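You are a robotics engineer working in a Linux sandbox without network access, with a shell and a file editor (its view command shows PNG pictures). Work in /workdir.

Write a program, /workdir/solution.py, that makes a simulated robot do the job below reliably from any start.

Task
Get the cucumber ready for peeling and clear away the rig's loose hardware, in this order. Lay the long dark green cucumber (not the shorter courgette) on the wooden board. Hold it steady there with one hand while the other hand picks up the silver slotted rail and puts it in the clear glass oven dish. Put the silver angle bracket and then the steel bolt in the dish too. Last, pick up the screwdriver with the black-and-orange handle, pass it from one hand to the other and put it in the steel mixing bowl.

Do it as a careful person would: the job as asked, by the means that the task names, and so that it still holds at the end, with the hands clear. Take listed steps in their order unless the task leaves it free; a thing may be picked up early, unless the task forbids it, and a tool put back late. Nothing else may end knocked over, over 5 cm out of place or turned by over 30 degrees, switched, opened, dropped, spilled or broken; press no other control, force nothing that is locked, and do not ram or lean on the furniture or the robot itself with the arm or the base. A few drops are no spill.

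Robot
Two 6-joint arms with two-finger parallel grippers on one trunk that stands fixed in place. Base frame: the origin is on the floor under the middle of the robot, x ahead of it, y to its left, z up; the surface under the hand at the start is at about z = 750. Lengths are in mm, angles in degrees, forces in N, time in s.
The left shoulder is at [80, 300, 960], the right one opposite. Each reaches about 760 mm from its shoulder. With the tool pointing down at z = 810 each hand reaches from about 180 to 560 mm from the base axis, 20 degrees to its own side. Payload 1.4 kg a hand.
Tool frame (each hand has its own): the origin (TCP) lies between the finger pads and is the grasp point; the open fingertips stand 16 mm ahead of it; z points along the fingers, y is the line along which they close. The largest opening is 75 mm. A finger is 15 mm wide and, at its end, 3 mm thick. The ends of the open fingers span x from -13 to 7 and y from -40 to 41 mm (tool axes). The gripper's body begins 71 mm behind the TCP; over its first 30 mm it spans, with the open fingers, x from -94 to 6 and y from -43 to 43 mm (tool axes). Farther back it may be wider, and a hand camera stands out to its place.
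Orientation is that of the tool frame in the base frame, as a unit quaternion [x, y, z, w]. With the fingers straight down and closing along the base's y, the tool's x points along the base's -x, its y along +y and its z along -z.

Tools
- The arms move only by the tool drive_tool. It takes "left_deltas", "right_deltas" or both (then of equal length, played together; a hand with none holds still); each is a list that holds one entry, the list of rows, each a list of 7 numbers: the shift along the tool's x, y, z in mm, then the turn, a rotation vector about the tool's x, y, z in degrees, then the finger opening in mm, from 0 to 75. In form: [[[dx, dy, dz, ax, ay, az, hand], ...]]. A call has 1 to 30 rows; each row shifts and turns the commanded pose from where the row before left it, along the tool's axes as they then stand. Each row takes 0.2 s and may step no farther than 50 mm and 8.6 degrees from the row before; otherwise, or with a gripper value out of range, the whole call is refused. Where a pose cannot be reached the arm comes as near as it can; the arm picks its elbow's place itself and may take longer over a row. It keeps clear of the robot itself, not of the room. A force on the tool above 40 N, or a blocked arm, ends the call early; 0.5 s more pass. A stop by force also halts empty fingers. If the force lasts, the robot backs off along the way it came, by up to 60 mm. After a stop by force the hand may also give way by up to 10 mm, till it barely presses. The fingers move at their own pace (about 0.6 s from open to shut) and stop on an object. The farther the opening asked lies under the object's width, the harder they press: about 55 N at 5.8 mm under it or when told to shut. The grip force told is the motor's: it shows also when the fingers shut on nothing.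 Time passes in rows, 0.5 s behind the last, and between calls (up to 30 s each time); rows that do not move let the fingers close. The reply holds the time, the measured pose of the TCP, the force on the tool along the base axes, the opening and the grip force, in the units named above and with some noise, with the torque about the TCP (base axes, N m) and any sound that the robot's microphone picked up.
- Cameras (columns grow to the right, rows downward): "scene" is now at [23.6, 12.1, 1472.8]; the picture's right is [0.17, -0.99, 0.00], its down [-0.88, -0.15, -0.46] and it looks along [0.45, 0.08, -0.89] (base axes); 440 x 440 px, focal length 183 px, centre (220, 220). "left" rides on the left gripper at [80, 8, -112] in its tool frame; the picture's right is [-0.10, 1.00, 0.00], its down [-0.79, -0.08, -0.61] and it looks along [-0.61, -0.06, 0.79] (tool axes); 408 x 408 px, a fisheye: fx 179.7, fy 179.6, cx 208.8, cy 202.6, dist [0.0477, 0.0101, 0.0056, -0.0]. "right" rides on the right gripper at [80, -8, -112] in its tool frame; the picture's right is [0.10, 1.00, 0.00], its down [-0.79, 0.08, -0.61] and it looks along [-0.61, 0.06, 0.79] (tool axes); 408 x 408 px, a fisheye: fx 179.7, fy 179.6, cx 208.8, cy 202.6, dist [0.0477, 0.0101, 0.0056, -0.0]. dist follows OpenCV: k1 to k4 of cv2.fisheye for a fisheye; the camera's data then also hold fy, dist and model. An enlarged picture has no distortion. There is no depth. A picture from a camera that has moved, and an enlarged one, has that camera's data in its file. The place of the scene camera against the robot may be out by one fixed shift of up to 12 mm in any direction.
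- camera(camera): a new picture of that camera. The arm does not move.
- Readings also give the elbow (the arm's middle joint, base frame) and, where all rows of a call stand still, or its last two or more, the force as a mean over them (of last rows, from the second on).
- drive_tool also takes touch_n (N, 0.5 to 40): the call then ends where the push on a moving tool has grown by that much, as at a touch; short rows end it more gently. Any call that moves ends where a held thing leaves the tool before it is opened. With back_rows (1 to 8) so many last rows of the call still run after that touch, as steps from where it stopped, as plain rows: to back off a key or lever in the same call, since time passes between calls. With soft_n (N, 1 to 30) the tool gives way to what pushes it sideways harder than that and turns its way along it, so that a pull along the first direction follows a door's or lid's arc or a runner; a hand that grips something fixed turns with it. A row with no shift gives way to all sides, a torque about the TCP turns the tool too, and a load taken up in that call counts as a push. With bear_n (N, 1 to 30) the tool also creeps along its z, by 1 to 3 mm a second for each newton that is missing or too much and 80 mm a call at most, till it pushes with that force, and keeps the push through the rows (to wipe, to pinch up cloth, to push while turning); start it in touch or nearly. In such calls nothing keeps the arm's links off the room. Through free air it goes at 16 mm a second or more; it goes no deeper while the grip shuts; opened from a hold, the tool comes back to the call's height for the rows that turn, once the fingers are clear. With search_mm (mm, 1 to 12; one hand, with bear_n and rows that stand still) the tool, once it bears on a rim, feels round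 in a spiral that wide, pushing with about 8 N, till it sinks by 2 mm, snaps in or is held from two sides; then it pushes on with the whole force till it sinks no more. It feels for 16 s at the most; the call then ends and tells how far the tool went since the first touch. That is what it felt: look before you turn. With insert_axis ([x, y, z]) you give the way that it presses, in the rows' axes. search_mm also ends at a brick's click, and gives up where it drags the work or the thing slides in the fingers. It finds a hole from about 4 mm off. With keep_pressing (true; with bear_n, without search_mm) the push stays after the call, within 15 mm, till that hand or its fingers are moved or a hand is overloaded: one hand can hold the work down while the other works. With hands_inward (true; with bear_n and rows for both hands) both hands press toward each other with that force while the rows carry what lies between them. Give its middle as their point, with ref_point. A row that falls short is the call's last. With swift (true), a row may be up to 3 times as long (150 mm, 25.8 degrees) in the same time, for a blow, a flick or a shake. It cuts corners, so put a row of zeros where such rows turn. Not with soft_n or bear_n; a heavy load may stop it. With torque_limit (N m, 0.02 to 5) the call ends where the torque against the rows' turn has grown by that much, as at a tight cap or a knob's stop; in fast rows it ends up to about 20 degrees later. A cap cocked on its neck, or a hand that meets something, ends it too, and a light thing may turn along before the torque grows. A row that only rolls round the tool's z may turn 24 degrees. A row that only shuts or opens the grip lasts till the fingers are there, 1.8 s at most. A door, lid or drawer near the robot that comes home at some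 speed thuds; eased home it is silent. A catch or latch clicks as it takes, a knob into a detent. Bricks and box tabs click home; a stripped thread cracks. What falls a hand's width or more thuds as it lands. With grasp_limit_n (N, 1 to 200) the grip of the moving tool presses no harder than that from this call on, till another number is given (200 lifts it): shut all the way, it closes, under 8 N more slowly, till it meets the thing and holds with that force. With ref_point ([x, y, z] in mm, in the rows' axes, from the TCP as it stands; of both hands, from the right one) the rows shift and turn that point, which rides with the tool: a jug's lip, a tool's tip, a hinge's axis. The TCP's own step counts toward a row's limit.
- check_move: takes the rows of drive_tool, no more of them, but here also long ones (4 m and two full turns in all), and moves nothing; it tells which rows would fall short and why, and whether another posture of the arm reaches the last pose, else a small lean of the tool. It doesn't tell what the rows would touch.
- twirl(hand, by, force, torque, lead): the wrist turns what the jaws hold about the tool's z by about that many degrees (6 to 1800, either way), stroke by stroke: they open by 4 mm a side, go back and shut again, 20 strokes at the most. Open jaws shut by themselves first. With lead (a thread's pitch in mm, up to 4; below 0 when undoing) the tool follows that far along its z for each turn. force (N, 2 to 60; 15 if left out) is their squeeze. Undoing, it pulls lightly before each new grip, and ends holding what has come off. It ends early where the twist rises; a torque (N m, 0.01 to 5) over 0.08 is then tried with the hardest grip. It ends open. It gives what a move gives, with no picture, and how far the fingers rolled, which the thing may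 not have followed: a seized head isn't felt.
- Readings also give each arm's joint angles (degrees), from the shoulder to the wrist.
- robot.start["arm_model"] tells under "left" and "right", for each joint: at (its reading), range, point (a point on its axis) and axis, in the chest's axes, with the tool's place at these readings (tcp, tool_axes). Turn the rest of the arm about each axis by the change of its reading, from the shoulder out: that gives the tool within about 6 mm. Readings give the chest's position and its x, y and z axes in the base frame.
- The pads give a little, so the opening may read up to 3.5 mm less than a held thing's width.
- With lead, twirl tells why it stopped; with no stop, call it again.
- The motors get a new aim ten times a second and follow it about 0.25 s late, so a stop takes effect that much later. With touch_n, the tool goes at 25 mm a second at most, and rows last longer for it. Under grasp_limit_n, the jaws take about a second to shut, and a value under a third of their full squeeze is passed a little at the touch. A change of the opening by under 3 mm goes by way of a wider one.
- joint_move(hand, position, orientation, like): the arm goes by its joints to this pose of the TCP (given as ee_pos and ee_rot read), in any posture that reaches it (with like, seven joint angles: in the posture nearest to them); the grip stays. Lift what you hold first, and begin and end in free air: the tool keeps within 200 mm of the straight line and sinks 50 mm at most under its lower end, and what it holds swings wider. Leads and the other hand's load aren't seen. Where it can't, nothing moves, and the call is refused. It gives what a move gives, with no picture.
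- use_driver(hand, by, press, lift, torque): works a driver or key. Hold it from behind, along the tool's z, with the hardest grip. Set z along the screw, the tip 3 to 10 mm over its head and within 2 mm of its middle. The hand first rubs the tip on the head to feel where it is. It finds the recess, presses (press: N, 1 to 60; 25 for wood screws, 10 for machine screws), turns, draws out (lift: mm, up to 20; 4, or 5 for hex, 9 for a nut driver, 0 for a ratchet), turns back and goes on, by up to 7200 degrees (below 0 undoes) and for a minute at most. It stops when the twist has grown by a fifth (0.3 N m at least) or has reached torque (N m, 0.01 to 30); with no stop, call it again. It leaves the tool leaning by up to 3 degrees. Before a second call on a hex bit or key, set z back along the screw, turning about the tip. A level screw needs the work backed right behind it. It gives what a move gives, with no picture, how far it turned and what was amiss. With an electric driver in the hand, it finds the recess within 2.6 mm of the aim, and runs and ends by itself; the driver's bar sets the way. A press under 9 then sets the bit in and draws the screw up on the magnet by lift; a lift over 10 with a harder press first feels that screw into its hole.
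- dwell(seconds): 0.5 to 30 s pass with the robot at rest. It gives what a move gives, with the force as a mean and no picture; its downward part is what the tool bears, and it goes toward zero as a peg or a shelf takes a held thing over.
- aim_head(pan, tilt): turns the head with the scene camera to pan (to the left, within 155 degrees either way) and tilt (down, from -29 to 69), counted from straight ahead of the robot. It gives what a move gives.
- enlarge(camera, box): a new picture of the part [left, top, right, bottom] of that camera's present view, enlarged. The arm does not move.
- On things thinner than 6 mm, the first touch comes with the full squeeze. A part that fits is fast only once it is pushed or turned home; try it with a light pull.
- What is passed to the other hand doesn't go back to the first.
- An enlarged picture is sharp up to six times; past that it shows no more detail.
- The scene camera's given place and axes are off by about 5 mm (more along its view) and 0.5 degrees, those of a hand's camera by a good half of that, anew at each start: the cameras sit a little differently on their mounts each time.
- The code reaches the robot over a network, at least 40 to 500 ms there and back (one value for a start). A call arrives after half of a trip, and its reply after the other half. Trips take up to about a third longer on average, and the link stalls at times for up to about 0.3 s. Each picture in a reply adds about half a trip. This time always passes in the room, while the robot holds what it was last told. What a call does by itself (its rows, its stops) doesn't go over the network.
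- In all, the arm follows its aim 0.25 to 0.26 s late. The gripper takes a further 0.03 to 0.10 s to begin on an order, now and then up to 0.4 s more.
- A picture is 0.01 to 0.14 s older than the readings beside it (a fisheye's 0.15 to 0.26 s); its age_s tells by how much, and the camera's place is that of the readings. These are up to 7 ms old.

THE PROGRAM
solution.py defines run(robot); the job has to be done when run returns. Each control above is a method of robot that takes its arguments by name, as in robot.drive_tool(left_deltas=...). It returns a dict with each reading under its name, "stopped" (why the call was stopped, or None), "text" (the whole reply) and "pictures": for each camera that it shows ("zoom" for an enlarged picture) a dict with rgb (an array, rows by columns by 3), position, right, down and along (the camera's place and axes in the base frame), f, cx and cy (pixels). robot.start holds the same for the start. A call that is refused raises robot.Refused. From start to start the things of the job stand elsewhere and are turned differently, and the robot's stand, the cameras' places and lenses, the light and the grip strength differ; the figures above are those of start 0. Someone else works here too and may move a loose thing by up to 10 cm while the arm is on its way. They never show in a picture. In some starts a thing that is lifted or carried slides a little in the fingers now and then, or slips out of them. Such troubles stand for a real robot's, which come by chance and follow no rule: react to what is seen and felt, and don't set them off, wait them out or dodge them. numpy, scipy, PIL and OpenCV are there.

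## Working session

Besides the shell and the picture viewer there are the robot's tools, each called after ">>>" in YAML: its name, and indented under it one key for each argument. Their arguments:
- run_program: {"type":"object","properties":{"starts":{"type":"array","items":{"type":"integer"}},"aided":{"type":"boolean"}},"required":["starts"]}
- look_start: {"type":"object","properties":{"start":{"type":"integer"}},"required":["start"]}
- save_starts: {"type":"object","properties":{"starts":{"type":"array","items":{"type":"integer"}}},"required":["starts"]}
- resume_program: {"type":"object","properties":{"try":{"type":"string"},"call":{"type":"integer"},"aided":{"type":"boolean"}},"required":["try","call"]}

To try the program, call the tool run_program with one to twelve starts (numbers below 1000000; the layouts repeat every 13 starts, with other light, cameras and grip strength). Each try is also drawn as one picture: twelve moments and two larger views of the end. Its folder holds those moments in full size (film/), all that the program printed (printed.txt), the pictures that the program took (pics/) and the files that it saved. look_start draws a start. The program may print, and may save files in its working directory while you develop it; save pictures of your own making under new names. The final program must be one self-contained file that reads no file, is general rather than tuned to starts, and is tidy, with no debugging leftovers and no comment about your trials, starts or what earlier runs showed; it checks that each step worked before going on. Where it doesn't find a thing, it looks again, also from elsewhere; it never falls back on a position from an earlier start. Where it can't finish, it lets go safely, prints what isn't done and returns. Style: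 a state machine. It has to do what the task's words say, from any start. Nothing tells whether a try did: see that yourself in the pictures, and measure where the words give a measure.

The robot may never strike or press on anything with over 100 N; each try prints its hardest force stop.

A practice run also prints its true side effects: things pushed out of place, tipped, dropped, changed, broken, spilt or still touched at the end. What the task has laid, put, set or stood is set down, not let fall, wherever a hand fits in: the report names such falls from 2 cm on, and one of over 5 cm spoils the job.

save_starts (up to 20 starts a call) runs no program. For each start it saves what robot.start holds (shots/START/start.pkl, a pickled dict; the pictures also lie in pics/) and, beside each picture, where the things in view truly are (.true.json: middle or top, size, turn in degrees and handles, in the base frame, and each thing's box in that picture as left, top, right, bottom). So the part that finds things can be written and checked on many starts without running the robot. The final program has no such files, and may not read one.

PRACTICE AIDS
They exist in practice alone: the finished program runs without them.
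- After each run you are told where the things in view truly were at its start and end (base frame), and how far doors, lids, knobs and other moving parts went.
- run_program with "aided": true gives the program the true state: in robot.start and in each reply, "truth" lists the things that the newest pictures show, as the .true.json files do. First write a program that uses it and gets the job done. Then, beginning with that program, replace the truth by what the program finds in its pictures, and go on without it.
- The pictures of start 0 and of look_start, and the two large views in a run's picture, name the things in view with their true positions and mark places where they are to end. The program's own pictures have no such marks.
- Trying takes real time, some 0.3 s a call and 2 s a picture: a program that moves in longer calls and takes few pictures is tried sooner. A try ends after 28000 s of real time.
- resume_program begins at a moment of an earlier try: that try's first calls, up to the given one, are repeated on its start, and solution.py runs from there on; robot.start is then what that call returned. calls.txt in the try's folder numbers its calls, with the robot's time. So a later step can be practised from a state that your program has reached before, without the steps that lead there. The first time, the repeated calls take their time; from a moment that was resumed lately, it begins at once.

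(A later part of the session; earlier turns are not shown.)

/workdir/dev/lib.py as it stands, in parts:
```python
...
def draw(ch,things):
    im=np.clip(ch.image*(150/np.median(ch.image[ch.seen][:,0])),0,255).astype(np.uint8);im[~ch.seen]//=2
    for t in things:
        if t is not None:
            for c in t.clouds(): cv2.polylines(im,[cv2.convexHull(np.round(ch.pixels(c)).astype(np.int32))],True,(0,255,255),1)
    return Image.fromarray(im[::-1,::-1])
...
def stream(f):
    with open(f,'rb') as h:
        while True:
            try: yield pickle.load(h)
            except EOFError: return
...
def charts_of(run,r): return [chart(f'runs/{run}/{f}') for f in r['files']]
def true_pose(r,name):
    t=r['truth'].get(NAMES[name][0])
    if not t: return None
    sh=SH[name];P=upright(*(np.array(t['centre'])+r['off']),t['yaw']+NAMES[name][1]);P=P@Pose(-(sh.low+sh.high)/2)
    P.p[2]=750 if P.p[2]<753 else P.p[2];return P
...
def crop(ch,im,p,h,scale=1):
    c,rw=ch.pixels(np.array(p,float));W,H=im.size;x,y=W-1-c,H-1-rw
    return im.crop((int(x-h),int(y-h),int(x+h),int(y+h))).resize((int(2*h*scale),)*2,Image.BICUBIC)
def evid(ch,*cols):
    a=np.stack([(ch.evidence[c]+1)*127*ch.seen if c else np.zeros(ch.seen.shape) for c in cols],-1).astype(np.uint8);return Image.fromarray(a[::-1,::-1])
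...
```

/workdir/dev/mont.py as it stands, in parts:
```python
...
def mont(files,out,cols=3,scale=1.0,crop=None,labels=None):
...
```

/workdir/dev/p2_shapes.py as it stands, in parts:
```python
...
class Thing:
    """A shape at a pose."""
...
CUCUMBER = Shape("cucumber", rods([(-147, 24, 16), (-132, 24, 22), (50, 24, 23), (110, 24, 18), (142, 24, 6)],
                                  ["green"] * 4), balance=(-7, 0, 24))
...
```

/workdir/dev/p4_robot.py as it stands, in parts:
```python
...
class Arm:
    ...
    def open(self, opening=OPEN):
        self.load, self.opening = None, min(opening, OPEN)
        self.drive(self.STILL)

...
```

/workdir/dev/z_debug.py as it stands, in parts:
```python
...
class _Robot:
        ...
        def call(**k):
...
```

>>> run_program:
  starts: [7,8,9,10,11,12]
  aided: true

```text
start 7: the program ran to its end; ended at 1546 s after 969 calls; force stops 0; side effects: none; picture: runs/011_start7/film.png
truly, at the start (base frame, mm): cucumber middle [298.0, 344.0, 774.0], turned 125.0 degrees; board top [324.0, 35.0, 772.0], turned -174.0 degrees; slotted rail middle [431.0, -222.0, 760.0], turned 90.0 degrees; oven dish middle [653.0, -283.0, 780.0], turned -87.0 degrees; angle bracket middle [430.0, -253.0, 770.0], turned 90.0 degrees; bolt middle [415.0, -150.0, 759.0], turned 6.0 degrees; cross screwdriver middle [400.0, -330.0, 765.0], turned -180.0 degrees; steel mixing bowl middle [660.0, 200.0, 800.0], turned 90.0 degrees; bottle gourd middle [332.0, -502.0, 794.0], turned 151.0 degrees; wooden board middle [324.0, 35.0, 761.0], turned -174.0 degrees; produce tray middle [690.0, 435.0, 759.0], turned -179.0 degrees; courgette middle [700.0, 395.0, 776.0], turned 178.0 degrees; sizing gauge middle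 [300.0, 630.0, 868.0], turned 90.0 degrees; aubergine middle [690.0, 475.0, 794.0], turned -177.0 degrees; gauge plunger middle [300.0, 630.0, 1057.0], slid to -0.0 (shut 0.0, open 123.0)
truly, at the end (base frame, mm): cucumber middle [327.0, 33.0, 796.0], turned -174.0 degrees; board top [324.0, 35.0, 772.0], turned -174.0 degrees; slotted rail middle [657.0, -293.0, 766.0], turned -169.0 degrees; oven dish middle [653.0, -283.0, 780.0], turned -87.0 degrees; angle bracket middle [616.0, -307.0, 776.0], turned 15.0 degrees; bolt middle [415.0, -150.0, 759.0], turned 6.0 degrees; cross screwdriver middle [400.0, -330.0, 765.0], turned -180.0 degrees; steel mixing bowl middle [660.0, 200.0, 800.0], turned 90.0 degrees; bottle gourd middle [332.0, -502.0, 794.0], turned 151.0 degrees; gauge plunger middle [300.0, 630.0, 1057.0], slid to -0.0 (shut 0.0, open 123.0); sizing gauge middle [300.0, 630.0, 868.0], turned 90.0 degrees; wooden board middle [324.0, 35.0, 761.0], turned -174.0 degrees
truly, parts that move: gauge plunger slides from 0 (shut) to 123 (open) mm: -0 at the start, -0 to -0 on the way, -0 at the end
Setback: the fingers do not get around the bolt.
Setback: the fingers do not get around the bolt.
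Setback: the fingers do not get around the bolt.
Setback: the fingers do not get around the bolt.
Setback: the fingers do not get around the bolt.
Setback: the fingers do not get around the bolt.
Setback: the fingers do not get around the bolt.
Setback: the fingers do not get around the bolt.
Setback: the fingers do not get around the bolt.
Not done: put the bolt in the dish.
Not done: pass the screwdriver from hand to hand and put it in the bowl.

start 8: the program ran to its end; ended at 425 s after 308 calls; force stops 0; side effects: none; picture: runs/011_start8/film.png
truly, at the start (base frame, mm): cucumber middle [263.0, 300.0, 774.0], turned -62.0 degrees; board top [344.0, -35.0, 772.0], turned -179.0 degrees; slotted rail middle [431.0, -272.0, 760.0], turned 90.0 degrees; oven dish middle [642.0, -325.0, 780.0], turned -84.0 degrees; angle bracket middle [416.0, -328.0, 770.0], turned 87.0 degrees; bolt middle [309.0, -200.0, 759.0], turned -154.0 degrees; cross screwdriver middle [339.0, -393.0, 765.0], turned 7.0 degrees; steel mixing bowl middle [660.0, 150.0, 800.0], turned 90.0 degrees; bottle gourd middle [332.0, -552.0, 794.0], turned 151.0 degrees; wooden board middle [344.0, -35.0, 761.0], turned -179.0 degrees; sizing gauge middle [300.0, 580.0, 868.0], turned 90.0 degrees; produce tray middle [690.0, 385.0, 759.0], turned -179.0 degrees; courgette middle [700.0, 345.0, 776.0], turned 178.0 degrees; aubergine middle [690.0, 425.0, 794.0], turned -177.0 degrees
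truly, at the end (base frame, mm): cucumber middle [347.0, -35.0, 796.0], turned 1.0 degrees; board top [344.0, -35.0, 772.0], turned -179.0 degrees; slotted rail middle [642.0, -333.0, 766.0], turned -175.0 degrees; oven dish middle [642.0, -325.0, 780.0], turned -84.0 degrees; angle bracket middle [601.0, -335.0, 776.0], turned 3.0 degrees; bolt middle [691.0, -319.0, 765.0], turned 92.0 degrees; cross screwdriver middle [690.0, 184.0, 815.0], turned 68.0 degrees; steel mixing bowl middle [660.0, 150.0, 800.0], turned 90.0 degrees; bottle gourd middle [332.0, -552.0, 794.0], turned 151.0 degrees; gauge plunger middle [300.0, 580.0, 1057.0], slid to -0.0 (shut 0.0, open 123.0); sizing gauge middle [300.0, 580.0, 868.0], turned 90.0 degrees; wooden board middle [344.0, -35.0, 761.0], turned -179.0 degrees; produce tray middle [690.0, 385.0, 759.0], turned -179.0 degrees
truly, parts that move: gauge plunger slides from 0 (shut) to 123 (open) mm: -0 at the start, -0 to -0 on the way, -0 at the end
The job is done.

start 9: the program ran to its end; ended at 427 s after 274 calls; force stops 0; side effects: none; picture: runs/011_start9/film.png
truly, at the start (base frame, mm): cucumber middle [370.0, 312.0, 774.0], turned 130.0 degrees; board top [470.0, 20.0, 772.0], turned 180.0 degrees; slotted rail middle [481.0, -222.0, 760.0], turned 90.0 degrees; oven dish middle [680.0, -250.0, 780.0], turned 90.0 degrees; angle bracket middle [480.0, -253.0, 770.0], turned 90.0 degrees; bolt middle [455.0, -171.0, 759.0], turned 154.0 degrees; cross screwdriver middle [416.0, -335.0, 765.0], turned -171.0 degrees; steel mixing bowl middle [710.0, 200.0, 800.0], turned 90.0 degrees; bottle gourd middle [382.0, -502.0, 794.0], turned 151.0 degrees; wooden board middle [470.0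, 20.0, 761.0], turned 180.0 degrees; sizing gauge middle [350.0, 630.0, 868.0], turned 90.0 degrees; gauge plunger middle [350.0, 630.0, 1057.0], slid to -0.0 (shut 0.0, open 123.0); produce tray middle [740.0, 435.0, 759.0], turned -179.0 degrees; courgette middle [750.0, 395.0, 776.0], turned 178.0 degrees; aubergine middle [740.0, 475.0, 794.0], turned -177.0 degrees
truly, at the end (base frame, mm): cucumber middle [446.0, 20.0, 796.0], turned 171.0 degrees; board top [470.0, 20.0, 772.0], turned -180.0 degrees; slotted rail middle [708.0, -240.0, 766.0], turned 173.0 degrees; oven dish middle [680.0, -250.0, 780.0], turned 90.0 degrees; angle bracket middle [665.0, -299.0, 776.0], turned -3.0 degrees; cross screwdriver middle [717.0, 162.0, 812.0], turned -93.0 degrees; steel mixing bowl middle [710.0, 200.0, 800.0], turned 90.0 degrees; bottle gourd middle [382.0, -502.0, 794.0], turned 151.0 degrees; gauge plunger middle [350.0, 630.0, 1057.0], slid to -0.0 (shut 0.0, open 123.0); sizing gauge middle [350.0, 630.0, 868.0], turned 90.0 degrees; wooden board middle [470.0, 20.0, 761.0], turned -180.0 degrees
truly, parts that move: gauge plunger slides from 0 (shut) to 123 (open) mm: -0 at the start, -0 to -0 on the way, -0 at the end
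The job is done.

start 10: the program ran to its end; ended at 352 s after 254 calls; force stops 0; side effects: none; picture: runs/011_start10/film.png
truly, at the start (base frame, mm): cucumber middle [331.0, 386.0, 774.0], turned 126.0 degrees; board top [361.0, 86.0, 772.0], turned 4.0 degrees; slotted rail middle [431.0, -172.0, 760.0], turned 90.0 degrees; oven dish middle [658.0, -120.0, 780.0], turned 97.0 degrees; angle bracket middle [430.0, -203.0, 770.0], turned 90.0 degrees; bolt middle [461.0, -103.0, 759.0], turned 158.0 degrees; cross screwdriver middle [433.0, -269.0, 765.0], turned 8.0 degrees; steel mixing bowl middle [660.0, 250.0, 800.0], turned 90.0 degrees; bottle gourd middle [332.0, -452.0, 794.0], turned 151.0 degrees; wooden board middle [361.0, 86.0, 761.0], turned 4.0 degrees; courgette middle [700.0, 445.0, 776.0], turned 178.0 degrees; produce tray middle [690.0, 485.0, 759.0], turned -179.0 degrees; aubergine middle [690.0, 525.0, 794.0], turned -177.0 degrees; sizing gauge middle [300.0, 680.0, 868.0], turned 90.0 degrees; gauge plunger middle [300.0, 680.0, 1057.0], slid to -0.0 (shut 0.0, open 123.0)
truly, at the end (base frame, mm): cucumber middle [361.0, 87.0, 796.0], turned -176.0 degrees; board top [361.0, 86.0, 772.0], turned 4.0 degrees; slotted rail middle [690.0, -108.0, 766.0], turned 178.0 degrees; oven dish middle [658.0, -120.0, 780.0], turned 97.0 degrees; angle bracket middle [632.0, -120.0, 776.0], turned 7.0 degrees; cross screwdriver middle [674.0, 284.0, 813.0], turned 67.0 degrees; steel mixing bowl middle [660.0, 250.0, 800.0], turned 89.0 degrees; bottle gourd middle [332.0, -452.0, 794.0], turned 151.0 degrees; wooden board middle [361.0, 86.0, 761.0], turned 4.0 degrees; gauge clear key middle [338.0,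 702.0, 938.0], slid to -0.0 (shut 0.0, open 2.0); sizing gauge middle [300.0, 680.0, 868.0], turned 90.0 degrees
truly, parts that move: gauge plunger slides from 0 (shut) to 123 (open) mm: -0 at the start, -0 to -0 on the way, -0 at the end; gauge clear key slides from 0 (shut) to 2 (open) mm: -0 at the start, -0 to -0 on the way, -0 at the end
The job is done.

start 11: the program ran to its end; ended at 352 s after 249 calls; force stops 0; side effects: none; picture: runs/011_start11/film.png
truly, at the start (base frame, mm): cucumber middle [346.0, 302.0, 774.0], turned 97.0 degrees; board top [420.0, -30.0, 772.0], turned 180.0 degrees; slotted rail middle [431.0, -272.0, 760.0], turned 90.0 degrees; oven dish middle [630.0, -300.0, 780.0], turned 90.0 degrees; angle bracket middle [430.0, -303.0, 770.0], turned 90.0 degrees; bolt middle [381.0, -190.0, 759.0], turned -23.0 degrees; cross screwdriver middle [423.0, -368.0, 765.0], turned -179.0 degrees; steel mixing bowl middle [660.0, 150.0, 800.0], turned 90.0 degrees; bottle gourd middle [332.0, -552.0, 794.0], turned 151.0 degrees; wooden board middle [420.0, -30.0, 761.0], turned 180.0 degrees; sizing gauge middle [300.0, 580.0, 868.0], turned 90.0 degrees; produce tray middle [690.0, 385.0, 759.0], turned -179.0 degrees; courgette middle [700.0, 345.0, 776.0], turned 178.0 degrees; aubergine middle [690.0, 425.0, 794.0], turned -177.0 degrees
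truly, at the end (base frame, mm): cucumber middle [421.0, -30.0, 796.0], turned 0.0 degrees; board top [420.0, -30.0, 772.0], turned 180.0 degrees; slotted rail middle [657.0, -299.0, 766.0], turned 159.0 degrees; oven dish middle [630.0, -300.0, 780.0], turned 90.0 degrees; angle bracket middle [607.0, -259.0, 776.0], turned 90.0 degrees; cross screwdriver middle [669.0, 185.0, 811.0], turned 79.0 degrees; steel mixing bowl middle [662.0, 149.0, 800.0], turned 93.0 degrees; bottle gourd middle [332.0, -552.0, 794.0], turned 151.0 degrees; gauge plunger middle [300.0, 580.0, 1057.0], slid to -0.0 (shut 0.0, open 123.0); gauge clear key middle [338.0, 602.0, 938.0], slid to -0.0 (shut 0.0, open 2.0); sizing gauge middle [300.0, 580.0, 868.0], turned 90.0 degrees; wooden board middle [420.0, -30.0, 761.0], turned 180.0 degrees; produce tray middle [690.0, 385.0, 759.0], turned -179.0 degrees
truly, parts that move: gauge plunger slides from 0 (shut) to 123 (open) mm: -0 at the start, -0 to -0 on the way, -0 at the end; gauge clear key slides from 0 (shut) to 2 (open) mm: -0 at the start, -0 to -0 on the way, -0 at the end
The job is done.

start 12: the program ran to its end; ended at 1264 s after 965 calls; force stops 0; side effects: none; picture: runs/011_start12/film.png
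truly, at the start (base frame, mm): cucumber middle [401.0, 317.0, 774.0], turned -102.0 degrees; board top [420.0, 20.0, 772.0], turned 180.0 degrees; slotted rail middle [431.0, -222.0, 760.0], turned 90.0 degrees; oven dish middle [630.0, -250.0, 780.0], turned 90.0 degrees; angle bracket middle [430.0, -253.0, 770.0], turned 90.0 degrees; bolt middle [297.0, -162.0, 759.0], turned 70.0 degrees; cross screwdriver middle [400.0, -330.0, 765.0], turned -180.0 degrees; steel mixing bowl middle [660.0, 200.0, 800.0], turned 90.0 degrees; bottle gourd middle [332.0, -502.0, 794.0], turned 151.0 degrees; wooden board middle [420.0, 20.0, 761.0], turned 180.0 degrees; produce tray middle [690.0, 435.0, 759.0], turned -179.0 degrees; courgette middle [700.0, 395.0, 776.0], turned 178.0 degrees; sizing gauge middle [300.0, 630.0, 868.0], turned 90.0 degrees; aubergine middle [690.0, 475.0, 794.0], turned -177.0 degrees; gauge plunger middle [300.0, 630.0, 1057.0], slid to -0.0 (shut 0.0, open 123.0)
truly, at the end (base frame, mm): cucumber middle [425.0, 21.0, 796.0], turned 179.0 degrees; board top [420.0, 20.0, 772.0], turned 180.0 degrees; slotted rail middle [639.0, -228.0, 766.0], turned 160.0 degrees; oven dish middle [630.0, -250.0, 780.0], turned 90.0 degrees; angle bracket middle [584.0, -228.0, 776.0], turned 0.0 degrees; bolt middle [297.0, -162.0, 759.0], turned 70.0 degrees; cross screwdriver middle [400.0, -330.0, 765.0], turned -180.0 degrees; steel mixing bowl middle [660.0, 200.0, 800.0], turned 90.0 degrees; bottle gourd middle [332.0, -502.0, 794.0], turned 151.0 degrees; gauge plunger middle [300.0, 630.0, 1057.0], slid to -0.0 (shut 0.0, open 123.0); sizing gauge middle [300.0, 630.0, 868.0], turned 90.0 degrees; wooden board middle [420.0, 20.0, 761.0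], turned 180.0 degrees
truly, parts that move: gauge plunger slides from 0 (shut) to 123 (open) mm: -0 at the start, -0 to -0 on the way, -0 at the end; gauge power key slides from 0 (shut) to 2 (open) mm: -0 at the start, -0 to -0 on the way, -0 at the end
Setback: the fingers do not get around the bolt.
Setback: the fingers do not get around the bolt.
Setback: the fingers do not get around the bolt.
Setback: the fingers do not get around the bolt.
Setback: the fingers do not get around the bolt.
Setback: the fingers do not get around the bolt.
Setback: the fingers do not get around the bolt.
Setback: the fingers do not get around the bolt.
Setback: the fingers do not get around the bolt.
Not done: put the bolt in the dish.
Not done: pass the screwdriver from hand to hand and put it in the bowl.
```

```bash
cd /workdir; grep -n "== FIND bolt" runs/011_start7/log.txt | head -2; grep -n "== FIND bolt" runs/011_start12/log.txt | head -2; awk '/== FIND bolt/{f=1} f{print}' runs/011_start7/log.txt | grep -v route | head -40 | sed 's/ [0-9]*s cpu[0-9]*\]/]/; s/  */ /g' | cut -c1-150; echo; awk '/== FIND bolt/{f=1} f{print}' runs/011_start12/log.txt | grep -v route | head -30 | sed 's/ [0-9]*s cpu[0-9]*\]/]/; s/  */ /g' | cut -c1-150
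```

```text
139:[147 245s cpu20] == FIND bolt
217:[231 381s cpu25] == FIND bolt
148:[150 220s cpu20] == FIND bolt
213:[233 332s cpu28] == FIND bolt
[147] == FIND bolt
[147] == PICK bolt
[148] right travel [ 426. -150. 837.] lean0 yaw4 err [-1.7 -1.8 -0.6] q [19. 39. 86. 52. 90. 16.]
[149] right grip 75 -> 74.6 0.0
[150] right look [-1.5 -8.9 1.5] [-0.8 0.2 -0.4] 
[151] notice bolt True [ 423. -146. 750.] 8 v1.00 m0.65 err [ 1. 1. -0.] yaw 2 tilt 0/0
[152] right grip 36 -> 35.5 0.0
[153] right glide [ 423. -146. 837.] err [2.2 0.8 1.8] 0.6 F [-3.5, -2.5, 0.5]
[157] right glide [ 423. -146. 801.] err [-2.2 -0.8 -2.1] 0.7 F [-3.9, -1.4, 1.0]
[158] right feel [ 423. -146. 791.] left 0.0 err [1.8 0.7 2.1]
[159] right glide [ 423. -146. 791.] err [0.2 0.2 0.3] 0.3 F [0.0, -0.4, 1.0]
[162] right glide [ 423. -146. 767.] err [-2.6 -0.5 7.2] 0.7 F [-3.6, -1.1, 4.3]
[163] right glide [ 420. -146. 769.] err [0. 0. 4.5] 0.0 F [-4.4, -2.1, 6.9]
[163] right feel [ 423. -146. 767.] left 6.7 err [-2.6 -0.5 6.7]
[164] right glide [ 420. -146. 837.] err [ 2.3 0.7 -12.7] 1.1 F [-0.3, 0.5, -1.9]
[164] descend False [ 423. -146. 767.] lean0 yaw8 at [ 0. 0. 17.] err [ 1. 1. -0.] yaw 2 tilt 0/0
[165] right travel [ 423. -146. 837.] lean0 yaw8 err [0.2 0.3 0.5] q [22. 40. 85. 51. 89. 14.]
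[166] right grip 75 -> 74.6 0.0
[167] right look [-1.4 -0.2 0.3] [ 0.1 0.2 -0.1] 
[168] notice bolt True [ 422. -147. 750.] 6 v1.00 m0.65 err [ 0. 1. -0.] yaw 0 tilt 0/0
[169] right grip 36 -> 35.5 0.0
[170] right glide [ 422. -147. 837.] err [ 1.1 0.1 -0.9] 0.3 F [3.8, 1.8, 0.0]
[175] right feel [ 422. -147. 791.] left 0.0 err [ 1.2 -0.7 0. ]
[178] right glide [ 422. -147. 767.] err [ 0.6 -0.7 7.3] 0.1 F [-2.3, -1.1, 5.7]
[179] right glide [ 423. -147. 769.] err [ 0.2 -0. 4.5] 0.1 F [-2.8, -0.9, 7.2]
[179] right feel [ 422. -147. 767.] left 6.8 err [ 0.6 -0.6 6.8]
[180] right glide [ 423. -147. 837.] err [ -0.1 0.2 -13.1] 0.5 F [0.5, 0.4, -1.5]
[180] descend False [ 422. -147. 767.] lean0 yaw6 at [ 0. 0. 17.] err [ 0. 1. -0.] yaw 0 tilt 0/0
[181] right travel [ 422. -147. 837.] lean0 yaw6 err [-0.2 0.9 1.6] q [21. 39. 86. 51. 89. 15.]
[182] right grip 75 -> 74.6 0.0
[183] right look [ 0.1 -0.6 0.1] [ 0.1 0.1 -0.1] 
[184] notice bolt True [ 423. -146. 750.] 6 v1.00 m0.68 err [ 2. 1. -0.] yaw 0 tilt 0/0
[185] right grip 36 -> 35.5 0.0
[190] right feel [ 423. -146. 791.] left 0.0 err [0.5 0. 0.2]
[193] right glide [ 423. -146. 767.] err [-0. 0.3 7.3] 0.1 F [-1.4, -1.4, 5.6]
[194] right glide [ 423. -146. 769.] err [ 0.2 -0.2 4.5] 0.0 F [-2.6, -1.3, 7.6]
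[194] right feel [ 423. -146. 767.] left 6.8 err [0. 0.1 6.8]
[195] right glide [ 423. -146. 837.] err [ -1.8 -0.6 -14.6] 0.9 F [-0.4, -1.2, -1.9]
[195] descend False [ 423. -146. 767.] lean0 yaw6 at [ 0. 0. 17.] err [ 2. 1. -0.] yaw 0 tilt 0/0
[196] right travel [ 423. -146. 837.] lean0 yaw6 err [0.5 0.5 1.6] q [21. 39. 85. 51. 89. 15.]

[150] == FIND bolt
[150] == PICK bolt
[152] right travel [ 295. -172. 837.] lean0 yaw74 err [0.7 0.3 0.5] q [ 37. 13. 124. 38. 88. -34.]
[153] right grip 75 -> 74.8 0.0
[154] right look [ 2. -1.7 -0.8] [-0.2 -0.2 -0. ] 
[155] notice bolt True [ 295. -170. 750.] 70 v1.00 m0.74 err [ 2. 1. -0.] yaw 0 tilt 0/0
[156] right grip 36 -> 35.7 0.1
[157] right glide [ 295. -170. 837.] err [-0.8 -0.9 -0.2] 0.2 F [-0.4, -1.8, 0.5]
[162] right feel [ 295. -170. 791.] left 0.0 err [-0.7 0.1 -0.1]
[165] right feel [ 295. -170. 767.] left 0.0 err [-0.4 0.1 -0.4]
[166] right look [ 0.3 -1.2 2.1] [ 0.3 -0. 0. ] 
[168] right glide [ 295. -171. 837.] err [-0.5 -1.4 -1.2] 0.2 F [-0.3, -0.2, -2.5]
[168] descend False [ 295. -170. 767.] lean0 yaw70 at [ 0. 0. 17.] err [ 2. 1. -0.] yaw 0 tilt 0/0
[168] right travel [ 295. -170. 837.] lean0 yaw70 err [-0.6 -2.6 -1.2] q [ 37. 13. 124. 37. 88. -31.]
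[169] right grip 75 -> 74.8 0.0
[170] right look [ 0.5 0.7 -1.2] [ 0. -0. -0.1] 
[171] notice bolt True [ 296. -171. 750.] 71 v1.00 m0.73 err [ 1. -0. -0.] yaw 1 tilt 0/0
[172] right grip 36 -> 35.7 0.0
[176] right feel [ 296. -171. 791.] left 0.0 err [-0.5 0. 0.1]
[179] right feel [ 296. -171. 767.] left 0.0 err [ 0.6 -0.4 0.5]
[180] right look [-0.5 -0.3 1.2] [0.2 0. 0.2] 
[182] right glide [ 296. -172. 837.] err [-0.7 -1.1 -0.5] 0.9 F [-0.9, 0.2, -3.1]
[182] descend False [ 296. -171. 767.] lean0 yaw71 at [ 0. 0. 17.] err [ 1. -0. -0.] yaw 1 tilt 0/0
[182] right travel [ 296. -171. 837.] lean0 yaw71 err [-0.6 -1.8 -0.5] q [ 37. 14. 123. 38. 88. -32.]
[183] right grip 75 -> 74.8 0.0
[184] right look [ 0.1 0.9 -0.9] [ 0. -0. 0.] 
[185] notice bolt True [ 296. -171. 750.] 72 v1.00 m0.73 err [ 1. -0. -0.] yaw 2 tilt 0/0
[186] right grip 36 -> 35.7 0.0
[191] right feel [ 296. -171. 791.] left 0.0 err [0.6 0.2 0.5]
[194] right feel [ 296. -171. 767.] left 0.0 err [-1.7 -1.9 -0.8]
```

```bash
cd /workdir && grep -n "tips\|feel\|look\|descend" runs/011_start7/log.txt | head -52 | sed 's/ [0-9]*s cpu[0-9]*\]/]/; s/  */ /g' | cut -c1-140; ls runs/011_start12/pics | sed -n 1,200p | tr '\n' ' ' | cut -c1-1500; cat dev/lib.py dev/mont.py
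```

```text
2:[12] left look [10.6 2.9 -3.4] [ 0.4 -1.2 2.5] 
3:[13] left tips True [ 75.9 7.6 -107.9]
21:[16] left look [-4. 0.8 3.4] [-0.1 0.2 0.2] 
24:[21] left feel [304. 346. 821.] left 0.0 err [-0.2 0.5 0.4]
25:[26] left feel [304. 346. 772.] left 0.0 err [-0.4 -0.1 -0.2]
26:[27] left look [ 1.6 -0.1 0.4] [-0. 0. 0.] 
27:[28] descend True [304. 346. 772.] lean0 yaw-55 at [-7. -0. 22.] err [5. 1. 0.] yaw -0 tilt 0/0
32:[33] left look [ 0.6 4.7 -0.4] [ 1.3 -0.8 0. ] held err [ 4. -1. -0.] yaw -0 tilt 2/2
36:[41] left feel [335. 38. 803.] left 0.0 err [-0.1 0.5 -1.5]
43:[47] left look [-1.6 -1.1 0.3] [-0.1 -0.2 -0.2] 
49:[50] left look [-0.4 -0.3 0. ] [-0. -0.1 -0. ] 
52:[55] left feel [336. 35. 843.] left 0.0 err [ 0.3 -0.4 0.4]
53:[60] left feel [336. 35. 794.] left 0.0 err [-0.4 0.8 0.4]
54:[61] left look [ 0.2 -0.2 -0.3] [ 0. -0. -0.] 
55:[62] descend True [336. 35. 794.] lean0 yaw6 at [-7. -0. 22.] err [3. 1. 0.] yaw -0 tilt 0/0
61:[66] right look [5.5 0.8 1.8] [-0.6 3.9 -0.2] 
62:[67] right tips True [ 72.6 -9.6 -104.1]
66:[70] right look [-9.1 0.6 4. ] [ 0.1 -0.4 0.1] 
73:[77] right feel [ 500. -220. 795.] left 0.0 err [ 1.2 -0.1 2.7]
75:[81] right feel [ 500. -220. 769.] left 0.0 err [0.9 0.2 1.5]
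78:[84] right look [1. 1.8 2.4] [-0. 0.1 -0. ] 
79:[85] descend True [ 500. -220. 769.] lean12 yaw-0 at [64. 0. 19.] err [-2. -1. 0.] yaw 0 tilt 0/0
84:[90] right look [ 14.8 -10.3 22.6] [ 0.3 -4.3 -0.4] held err [0. 7. 1.] yaw -1 tilt 21/22
93:[101] right feel [ 648. -223. 795.] left 8.9 err [ 4. -0.4 8.8]
99:[106] right look [-15.8 -5.8 -22. ] [-0.9 3.2 -0.2] 
110:[114] right look [4.3 5.9 0.3] [0.2 0.2 0.1] 
115:[121] right feel [ 436. -235. 815.] left 0.0 err [-0.5 0.1 -0.9]
116:[125] right feel [ 436. -235. 780.] left 0.0 err [-1.4 -0. -0.5]
117:[126] right look [ 3.7 0.5 -0.1] [-0. 0. 0.1] 
118:[127] descend True [ 436. -235. 780.] lean12 yaw0 at [ 0. -18. 30.] err [1. 1. 0.] yaw 0 tilt 0/0
123:[131] right look [ 5.8 19.4 3.5] [ 1.1 -0.6 1.2] held err [-5. 3. 0.] yaw 1 tilt 18/19
130:[140] right feel [ 631. -307. 807.] left 0.0 err [ 2.2 -0.3 0.8]
137:[146] right look [ 1.4 0.7 -0.2] [-0.1 0. -0.2] 
144:[150] right look [-1.5 -8.9 1.5] [-0.8 0.2 -0.4] 
149:[158] right feel [ 423. -146. 791.] left 0.0 err [1.8 0.7 2.1]
153:[163] right feel [ 423. -146. 767.] left 6.7 err [-2.6 -0.5 6.7]
155:[164] descend False [ 423. -146. 767.] lean0 yaw8 at [ 0. 0. 17.] err [ 1. 1. -0.] yaw 2 tilt 0/0
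159:[167] right look [-1.4 -0.2 0.3] [ 0.1 0.2 -0.1] 
163:[175] right feel [ 422. -147. 791.] left 0.0 err [ 1.2 -0.7 0. ]
166:[179] right feel [ 422. -147. 767.] left 6.8 err [ 0.6 -0.6 6.8]
168:[180] descend False [ 422. -147. 767.] lean0 yaw6 at [ 0. 0. 17.] err [ 0. 1. -0.] yaw 0 tilt 0/0
172:[183] right look [ 0.1 -0.6 0.1] [ 0.1 0.1 -0.1] 
175:[190] right feel [ 423. -146. 791.] left 0.0 err [0.5 0. 0.2]
178:[194] right feel [ 423. -146. 767.] left 6.8 err [0. 0.1 6.8]
180:[195] descend False [ 423. -146. 767.] lean0 yaw6 at [ 0. 0. 17.] err [ 2. 1. -0.] yaw 0 tilt 0/0
184:[198] right look [-0.3 -0.1 0.1] [ 0. 0.1 -0. ] 
189:[206] right feel [ 424. -148. 791.] left 0.0 err [-1.1 0. -0.1]
192:[210] right feel [ 424. -148. 767.] left 7.0 err [0.4 0.1 7. ]
194:[211] descend False [ 424. -148. 767.] lean0 yaw6 at [ 0. 0. 17.] err [ 2. -0. -0.] yaw 0 tilt 0/0
198:[214] right look [0.5 0.1 0.3] [-0. 0. 0.] 
201:[221] right feel [ 422. -146. 791.] left 0.0 err [-0.4 -0.4 -0.2]
204:[225] right feel [ 422. -146. 767.] left 7.3 err [1. 0.1 7.3]
000_left.json 000_left.png 000_right.json 000_right.png 000_scene.json 000_scene.png 002_scene.json 002_scene.png 006_scene.json 006_scene.png 007_zoom.json 007_zoom.png 008_zoom.json 008_zoom.png 009_zoom.json 009_zoom.png 010_zoom.json 010_zoom.png 011_zoom.json 011_zoom.png 012_zoom.json 012_zoom.png 013_left.json 013_left.png 014_zoom.json 014_zoom.png 018_left.json 018_left.png 019_zoom.json 019_zoom.png 023_left.json 023_left.png 024_zoom.json 024_zoom.png 036_left.json 036_left.png 037_zoom.json 037_zoom.png 044_left.json 044_left.png 045_zoom.json 045_zoom.png 061_left.json 061_left.png 062_zoom.json 062_zoom.png 066_left.json 066_left.png 067_zoom.json 067_zoom.png 079_left.json 079_left.png 080_zoom.json 080_zoom.png 085_right.json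 085_right.png 086_zoom.json 086_zoom.png 090_right.json 090_right.png 092_zoom.json 092_zoom.png 1002_right.json 1002_right.png 1003_zoom.json 1003_zoom.png 1006_right.json 1006_right.png 1007_zoom.json 1007_zoom.png 1017_right.json 1017_right.png 1018_zoom.json 1018_zoom.png 1021_right.json 1021_right.png 1022_zoom.json 1022_zoom.png 104_right.json 104_right.png 105_zoom.json 105_zoom.png 110_right.json 110_right.png 111_zoom.json 111_zoom.png 130_right.json 130_right.png 131_zoom.json 131_zoom.png 141_right.json 141_right.png 142_zoom.json 142_zoom.png 154_right.json 154_right.png 155_zoom.json 155_zoom.png 161_right.json 161_right.png 162_zoom.json 162_zoom.png 178_right.json 178_right.png 179_zoom.json 179_zoom.png 184_right.json 184_
import pickle,time,glob,os
_d=os.path.dirname(os.path.abspath(__file__))
for _f in sorted(glob.glob(_d+'/p[0-9]_*.py')): exec(compile(open(_f).read(),_f,'exec'))
from PIL import Image,ImageDraw
np.set_printoptions(precision=1,suppress=True,linewidth=200)
def unpack(h):
    v=View(h['pic']);v.pose=Pose(h['p'],h['R']);v.tool=Pose(*h['tool']) if h.get('tool') else None;v.width=h.get('width')
    if v.tool is not None: v.hide([v.tool.to_world(c) for c in jaw_clouds(v.width)])
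    return v
NAMES={'cucumber':('cucumber',0),'board':('wooden board',0),'rail':('slotted rail',90),'bracket':('angle bracket',90),'bolt':('bolt',0),'screwdriver':('cross screwdriver',0),'bowl':('steel mixing bowl',0),'dish':('oven dish',0)}
def load(s):
    D=pickle.load(open(f'runs/005_start{s}/data.pkl','rb'));T=D['truth']
    b=np.array(T['steel mixing bowl']['centre'][:2])-[710,200]
    D['off']=np.r_[(D['phase']-np.array([-50.,0])-b+50)%100-50,0]
    return D
def tp(D,n):
    t=D['truth'][NAMES[n][0]];c=np.array(t['centre'])+D['off'];return upright(c[0],c[1],750,t['yaw']+NAMES[n][1])
def err(D,t):
    if t is None: return '   NONE   '
    e=tp(D,t.shape.name).inverse()@t.pose;p=t.shape.period or 1e-9
    return f"{e.p[0]:.0f},{e.p[1]:.0f},{(bearing(e.R[:,0])+p/2)%p-p/2:.0f} m{t.match:.2f} v{t.visible:.1f}"
def draw(ch,things):
    im=np.clip(ch.image*(150/np.median(ch.image[ch.seen][:,0])),0,255).astype(np.uint8);im[~ch.seen]//=2
    for t in things:
        if t is not None:
            for c in t.clouds(): cv2.polylines(im,[cv2.convexHull(np.round(ch.pixels(c)).astype(np.int32))],True,(0,255,255),1)
    return Image.fromarray(im[::-1,::-1])
SH={s.name:s for s in SEARCH}
NAMES.update(gourd=('bottle gourd',0),gauge=('sizing gauge',90))
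def stream(f):
    with open(f,'rb') as h:
        while True:
            try: yield pickle.load(h)
            except EOFError: return
@functools.lru_cache(maxsize=6)
def chart(f):
    d=np.load(f);m=Map.__new__(Map);m.image=d['image'].astype(np.float32);m.seen=d['seen'];m.eye=d['eye'];m.origin=d['origin'];m.table=d['table'];m.step=1.0
    m.evidence=m.weigh(m.image,m.table);return m
def room_of(r,key='before'):
    room=Room();room.things={SH[k]:Thing(SH[k],Pose(*v)) for k,v in r[key].items() if k in SH};return room
def charts_of(run,r): return [chart(f'runs/{run}/{f}') for f in r['files']]
def true_pose(r,name):
    t=r['truth'].get(NAMES[name][0])
    if not t: return None
    sh=SH[name];P=upright(*(np.array(t['centre'])+r['off']),t['yaw']+NAMES[name][1]);P=P@Pose(-(sh.low+sh.high)/2)
    P.p[2]=750 if P.p[2]<753 else P.p[2];return P
def perr(r,t):
    P=true_pose(r,t.shape.name)
    if P is None: return '?'
    e=P.inverse()@t.pose;p=t.shape.period or 1e-9
    return f"{e.p[0]:.0f},{e.p[1]:.0f},{(bearing(e.R[:,0])+p/2)%p-p/2:.0f}"
def crop(ch,im,p,h,scale=1):
    c,rw=ch.pixels(np.array(p,float));W,H=im.size;x,y=W-1-c,H-1-rw
    return im.crop((int(x-h),int(y-h),int(x+h),int(y+h))).resize((int(2*h*scale),)*2,Image.BICUBIC)
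def evid(ch,*cols):
    a=np.stack([(ch.evidence[c]+1)*127*ch.seen if c else np.zeros(ch.seen.shape) for c in cols],-1).astype(np.uint8);return Image.fromarray(a[::-1,::-1])
from mont import mont
import sys
from PIL import Image, ImageDraw
def mont(files,out,cols=3,scale=1.0,crop=None,labels=None):
    ims=[Image.open(f).convert('RGB') if isinstance(f,str) else f for f in files]
    if crop: ims=[i.crop(crop) for i in ims]
    ims=[i.resize((int(i.width*scale),int(i.height*scale)),Image.LANCZOS) for i in ims]
    w=max(i.width for i in ims);h=max(i.height for i in ims)
    rows=(len(ims)+cols-1)//cols
    M=Image.new('RGB',(w*cols,h*rows))
    for k,i in enumerate(ims):
        M.paste(i,((k%cols)*w,(k//cols)*h))
        lab=labels[k] if labels else (files[k][-30:] if isinstance(files[k],str) else str(k))
        ImageDraw.Draw(M).text(((k%cols)*w+3,(k//cols)*h+3),lab,fill=(255,255,0))
    M.save(out)
if __name__=='__main__':
    mont(sys.argv[4:],sys.argv[1],int(sys.argv[2]),float(sys.argv[3]))
```

```bash
cd /workdir && grep -H " tips " runs/009_start0/log.txt runs/01[01]*/log.txt | sed 's/runs.//; s/.log.txt:.*\] *\(left\|right\)/ \1/; s/  */ /g' | paste - - ; python - <<'E'
import glob,json,sys
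sys.path.insert(0,'dev')
from mont import mont
from PIL import Image
def tipz(run,hand):
    fs=sorted(glob.glob(f'runs/{run}/pics/*.png'),key=lambda f:int(f.split('/')[-1].split('_')[0]))
    fs=[f for f in fs if not f.split('/')[-1].startswith('000')]
    k=[i for i,f in enumerate(fs) if f.endswith(hand+'.png')][0]
    return fs[k+1]
f=[tipz('011_start7','right'),tipz('011_start7','left'),tipz('011_start8','right')]
print(f,Image.open(f[0]).size)
mont(f+['runs/011_start12/pics/179_zoom.png'],'view/a.png',2,1.0)
E
grep -n "zoom\|camera\|enlarge" runs/011_start12/calls.txt | sed -n 36,48p | cut -c1-120
```

```text
009_start0 left tips False [ 80.4 7.7 -112. ]	009_start0 left tips True [ 78.4 3.3 -109.6]
009_start0 right tips True [ 79. -7.9 -113.4]	010_start1 left tips True [ 77.2 10.3 -111. ]
010_start1 right tips True [ 77.9 -7.8 -105.8]	010_start2 left tips False [ 79.9 8. -112. ]
010_start2 left tips False [ 79.9 8. -112. ]	010_start2 left tips True [ 80.1 9.1 -112.7]
010_start2 right tips True [ 78. -9.1 -109.6]	010_start3 left tips True [ 84.3 8. -115.7]
010_start3 right tips False [ 80.5 -7.1 -111.9]	010_start3 right tips True [ 82.3 -6.2 -114.4]
010_start4 left tips True [ 77.9 8.6 -108.3]	010_start4 right tips False [ 79.6 -8.6 -112.2]
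010_start4 right tips False [ 79.6 -8.6 -112.2]	010_start4 right tips False [ 79.6 -8.6 -112.2]
010_start4 right tips False [ 79.6 -8.6 -112.2]	010_start4 right tips False [ 79.6 -8.6 -112.2]
010_start4 right tips False [ 79.6 -8.6 -112.2]	010_start4 right tips True [ 79.6 -7.2 -109.8]
010_start5 left tips True [ 75.8 9.4 -108. ]	010_start5 right tips False [ 79.3 -6.8 -112.3]
010_start5 right tips True [ 78.4 -7.9 -111.1]	010_start6 left tips True [ 81.6 6.1 -109.1]
010_start6 right tips False [ 79.7 -7.1 -112.2]	010_start6 right tips True [ 82.9 -9.6 -115.1]
011_start10 left tips False [ 80.2 7.5 -111.9]	011_start10 left tips False [ 80.2 7.5 -111.9]
011_start10 left tips True [ 82. 8.6 -114.4]	011_start10 right tips False [ 79.6 -8.5 -112.1]
011_start10 right tips True [ 75.7 -10.2 -111.6]	011_start11 left tips False [ 79.8 7.6 -111.6]
011_start11 left tips True [ 82.8 6.8 -112.2]	011_start11 right tips False [ 80.1 -7.2 -112.2]
011_start11 right tips False [ 80.1 -7.2 -112.2]	011_start11 right tips True [ 81.1 -6.3 -112.8]
011_start12 left tips False [ 79.5 7.9 -111.9]	011_start12 left tips True [ 79. 4.3 -111.9]
011_start12 right tips True [ 81.2 -4.5 -113.8]	011_start7 left tips True [ 75.9 7.6 -107.9]
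011_start7 right tips True [ 72.6 -9.6 -104.1]	011_start8 left tips True [ 76.9 7.5 -110.2]
011_start8 right tips False [ 81.2 -8.2 -112.2]	011_start8 right tips True [ 81.8 -10.3 -110.4]
011_start9 left tips False [ 80.2 7.9 -112. ]	011_start9 left tips False [ 80.2 7.9 -112. ]
011_start9 left tips True [ 83.4 9.7 -113.1]	011_start9 right tips False [ 78.9 -8.4 -111.9]
011_start9 right tips True [ 82.4 -7.5 -114.5]	
['runs/011_start7/pics/084_zoom.png', 'runs/011_start7/pics/015_zoom.png', 'runs/011_start8/pics/085_zoom.png'] (408, 408)
117:117 173.2 s enlarge
128:128 187.7 s camera
129:129 188.1 s enlarge
134:134 198.8 s camera
135:135 199.2 s enlarge
149:149 219.9 s camera
150:150 220.4 s enlarge
154:154 234.2 s camera
155:155 234.6 s enlarge
166:166 248.8 s camera
167:167 249.2 s enlarge
170:170 253.3 s camera
171:171 253.8 s enlarge
```

View /workdir/view/a.png

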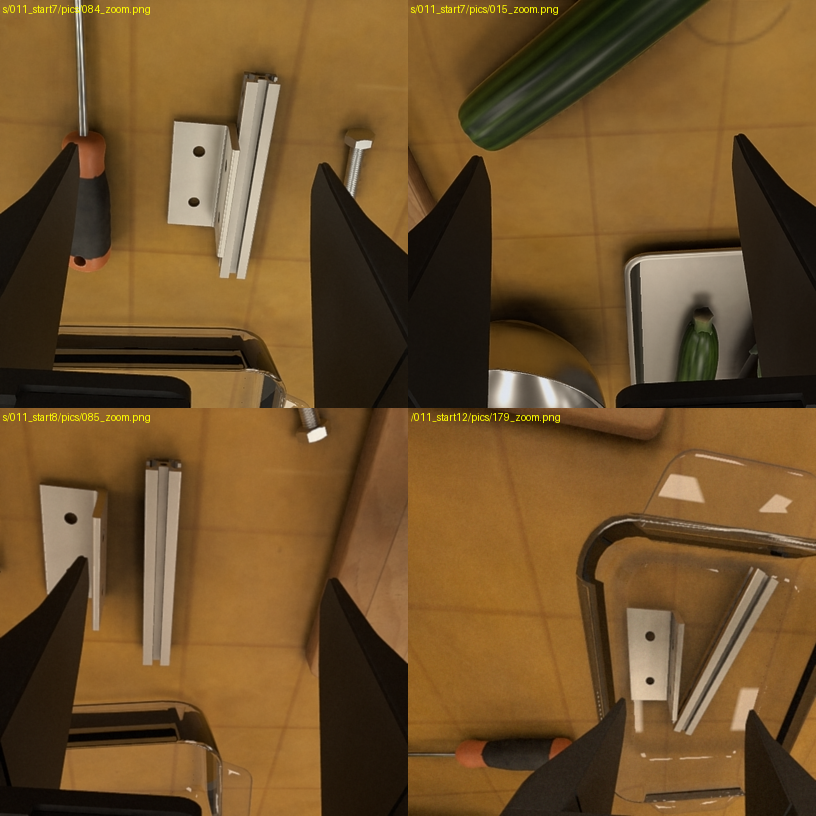

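```bash
cd /workdir && cat > dev/P.py <<'E'
# P.py run call [call...] -> list of pics for those calls (via order of picture calls)
import glob,re,sys
def pic(run,call):
    calls=[l.split() for l in open(f'runs/{run}/calls.txt') if l[0].isdigit()]
    fs=sorted(glob.glob(f'runs/{run}/pics/*.png'),key=lambda f:int(f.split('/')[-1].split('_')[0]))
    pc=[int(c[0]) for c in calls if c[3] in('camera','enlarge')]
    fs=fs[len(fs)-len(pc):]
    return fs[pc.index(call)]
if __name__=='__main__':
    sys.path.insert(0,'dev');from mont import mont
    f=[pic(a.split(':')[0],int(a.split(':')[1])) for a in sys.argv[1:]];print(f);mont(f,'view/a.png',min(len(f),3),1.0 if len(f)<4 else .8,labels=sys.argv[1:])
E
python dev/P.py 011_start12:155 011_start12:166 011_start12:167
```

```text
['runs/011_start12/pics/185_zoom.png', 'runs/011_start12/pics/197_right.png', 'runs/011_start12/pics/198_zoom.png']
```

View /workdir/view/a.png

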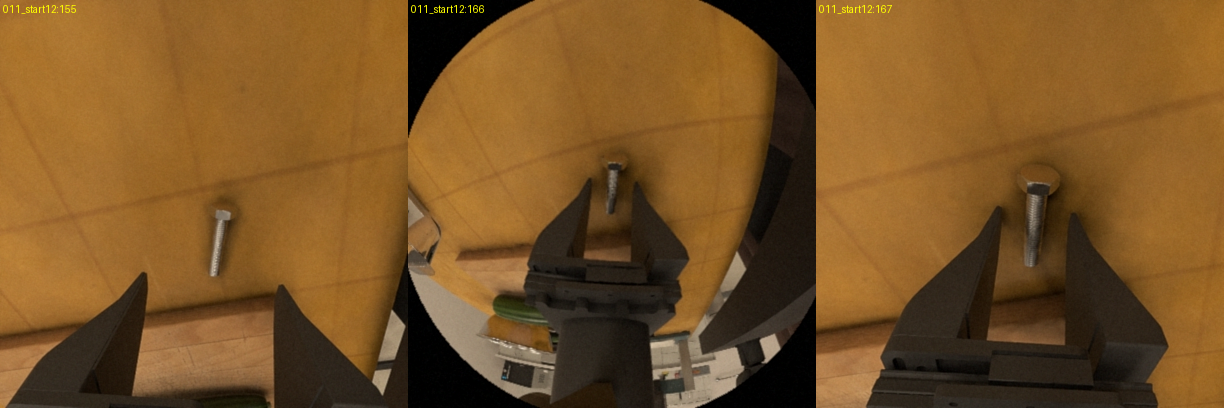

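```bash
cd /workdir && for r in runs/010_start* runs/011_start*; do echo -n "${r#runs/} "; grep "notice cucumber" $r/log.txt | sed 's/ [0-9]*s cpu[0-9]*\]//; s/notice cucumber//; s/True \[[^]]*\] -*[0-9]*//; s/tilt.*//; s/  */ /g; s/\. / /g;s/\.\]/]/g; s/\[ /[/g' | tr '\n' '|' | cut -c1-330; echo; done
```

```text
010_start1 [13 v1.00 m0.90 err [-0 1 0] yaw 1 |[13 v1.00 m0.88 err [0 -2 0] yaw 1 |[17 v0.93 m0.93 err [-8 0 0] yaw 1 |[49 v0.92 m0.95 err [-10 1 0] yaw 1 |[53 v0.95 m0.94 err [-10 1 0] yaw 1 |

010_start2 [13 NONE|[13 v1.00 m0.90 err [2 1 0] yaw 1 |[13 v1.00 m0.89 err [0 1 0] yaw 1 |[21 v0.96 m0.92 err [14 -1 0] yaw -180 |[51 v0.97 m0.88 err [23 0 0] yaw 180 |[54 v0.96 m0.89 err [21 -0 0] yaw -180 |

010_start3 [13 v1.00 m0.92 err [1 0 0] yaw -2 |[13 v1.00 m0.91 err [-4 -1 0] yaw -1 |[17 v1.00 m0.87 err [1 0 0] yaw -1 |[49 v1.00 m0.87 err [-3 1 0] yaw 0 |[52 v1.00 m0.88 err [0 1 0] yaw 0 |

010_start4 [13 v1.00 m0.92 err [1 1 0] yaw 1 |[13 v1.00 m0.89 err [1 -1 0] yaw 0 |[17 v0.94 m0.91 err [19 0 0] yaw 180 |[49 v0.88 m0.91 err [22 0 0] yaw 180 |[53 v0.88 m0.91 err [21 1 0] yaw 180 |

010_start5 [13 v1.00 m0.90 err [1 0 0] yaw 0 |[13 v1.00 m0.84 err [2 1 0] yaw 1 |[17 v0.86 m0.89 err [-7 -0 0] yaw 0 |[49 v0.83 m0.96 err [-14 1 0] yaw 1 |[53 v0.88 m0.95 err [-16 0 0] yaw 1 |

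010_start6 [13 NONE|[13 NONE|[13 v0.93 m0.89 err [-7 -1 0] yaw 0 |[17 v1.00 m0.87 err [-2 1 0] yaw 1 |[48 v1.00 m0.83 err [-0 2 0] yaw 1 |[51 v1.00 m0.84 err [-1 2 0] yaw 1 |

011_start10 [13 v0.99 m0.86 err [-2 -1 0] yaw 1 |[13 v1.00 m0.87 err [-0 0 0] yaw 1 |[21 v1.00 m0.94 err [2 -0 0] yaw 0 |[52 v0.99 m0.94 err [3 0 0] yaw -0 |[55 v0.99 m0.94 err [3 0 0] yaw -0 |

011_start11 [13 v1.00 m0.89 err [1 1 0] yaw 1 |[13 v1.00 m0.88 err [1 1 0] yaw 1 |[20 v0.94 m0.90 err [-8 1 0] yaw 0 |[53 v0.93 m0.96 err [-10 1 0] yaw -0 |[57 v0.97 m0.91 err [-10 -0 0] yaw -0 |

011_start12 [13 v0.77 m0.84 err [6 0 0] yaw -179 |[13 v0.81 m0.85 err [1 1 0] yaw -1 |[20 v0.96 m0.93 err [5 0 0] yaw 1 |[51 v0.95 m0.95 err [3 2 0] yaw -0 |[55 v0.96 m0.95 err [5 1 0] yaw -0 |[240 v1.00 m0.96 err [3 1 0] yaw 1 |[334 v1.00 m0.96 err [3 1 0] yaw 1 |[422 v1.00 m0.96 err [3 1 0] yaw 1 |[512 v1.00 m0.96 err [3 1 0] yaw 1 |[607 

011_start7 [13 v1.00 m0.86 err [-5 -0 0] yaw 1 |[13 v1.00 m0.87 err [-1 -2 0] yaw 1 |[17 v1.00 m0.91 err [5 1 0] yaw -0 |[48 v1.00 m0.92 err [3 -0 0] yaw -0 |[51 v0.99 m0.94 err [3 1 0] yaw -0 |[238 v1.00 m0.95 err [3 1 0] yaw -0 |[330 v1.00 m0.95 err [3 1 0] yaw -0 |[425 v1.00 m0.95 err [3 1 0] yaw -0 |[513 v1.00 m0.95 err [3 1 0] yaw -0 

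011_start8 [13 v0.98 m0.92 err [2 -0 0] yaw -0 |[13 v1.00 m0.88 err [3 2 0] yaw -1 |[17 v0.92 m0.91 err [-8 1 0] yaw -1 |[48 v0.92 m0.95 err [-9 0 0] yaw -0 |[52 v0.94 m0.95 err [-10 -0 0] yaw -0 |[124 v1.00 m0.90 err [0 0 0] yaw -0 |

011_start9 [13 v1.00 m0.91 err [1 0 0] yaw 0 |[13 v1.00 m0.92 err [0 1 0] yaw 1 |[21 v0.95 m0.87 err [19 -0 0] yaw -179 |[56 v0.94 m0.90 err [20 1 0] yaw 180 |[60 v0.97 m0.88 err [21 -1 0] yaw 180 |[77 v0.92 m0.94 err [19 -1 0] yaw -180 |
```

```bash
cd /workdir && cat > dev/d1.py <<'E'
import sys
from lib import *
ims=[];labs=[]
for a in sys.argv[1:]:
    run,n=a.split(':');sh=CUCUMBER
    r=[r for r in stream(f'runs/{run}/notices.pkl') if r['n']==int(n) and r['shape']=='cucumber'][0];P=true_pose(r,'cucumber')
    for ch in charts_of(run,r):
        ims.append(crop(ch,draw(ch,[Thing(sh,P)]),P.p+[0,0,24],210,.9));ims.append(crop(ch,evid(ch,'green','green',None),P.p+[0,0,24],210,.9));labs+=[a,'']
mont(ims,'view/a.png',4,labels=labs)
E
python dev/d1.py 010_start4:17 011_start9:21 010_start5:49 011_start7:17
```

```text
(no output)
```

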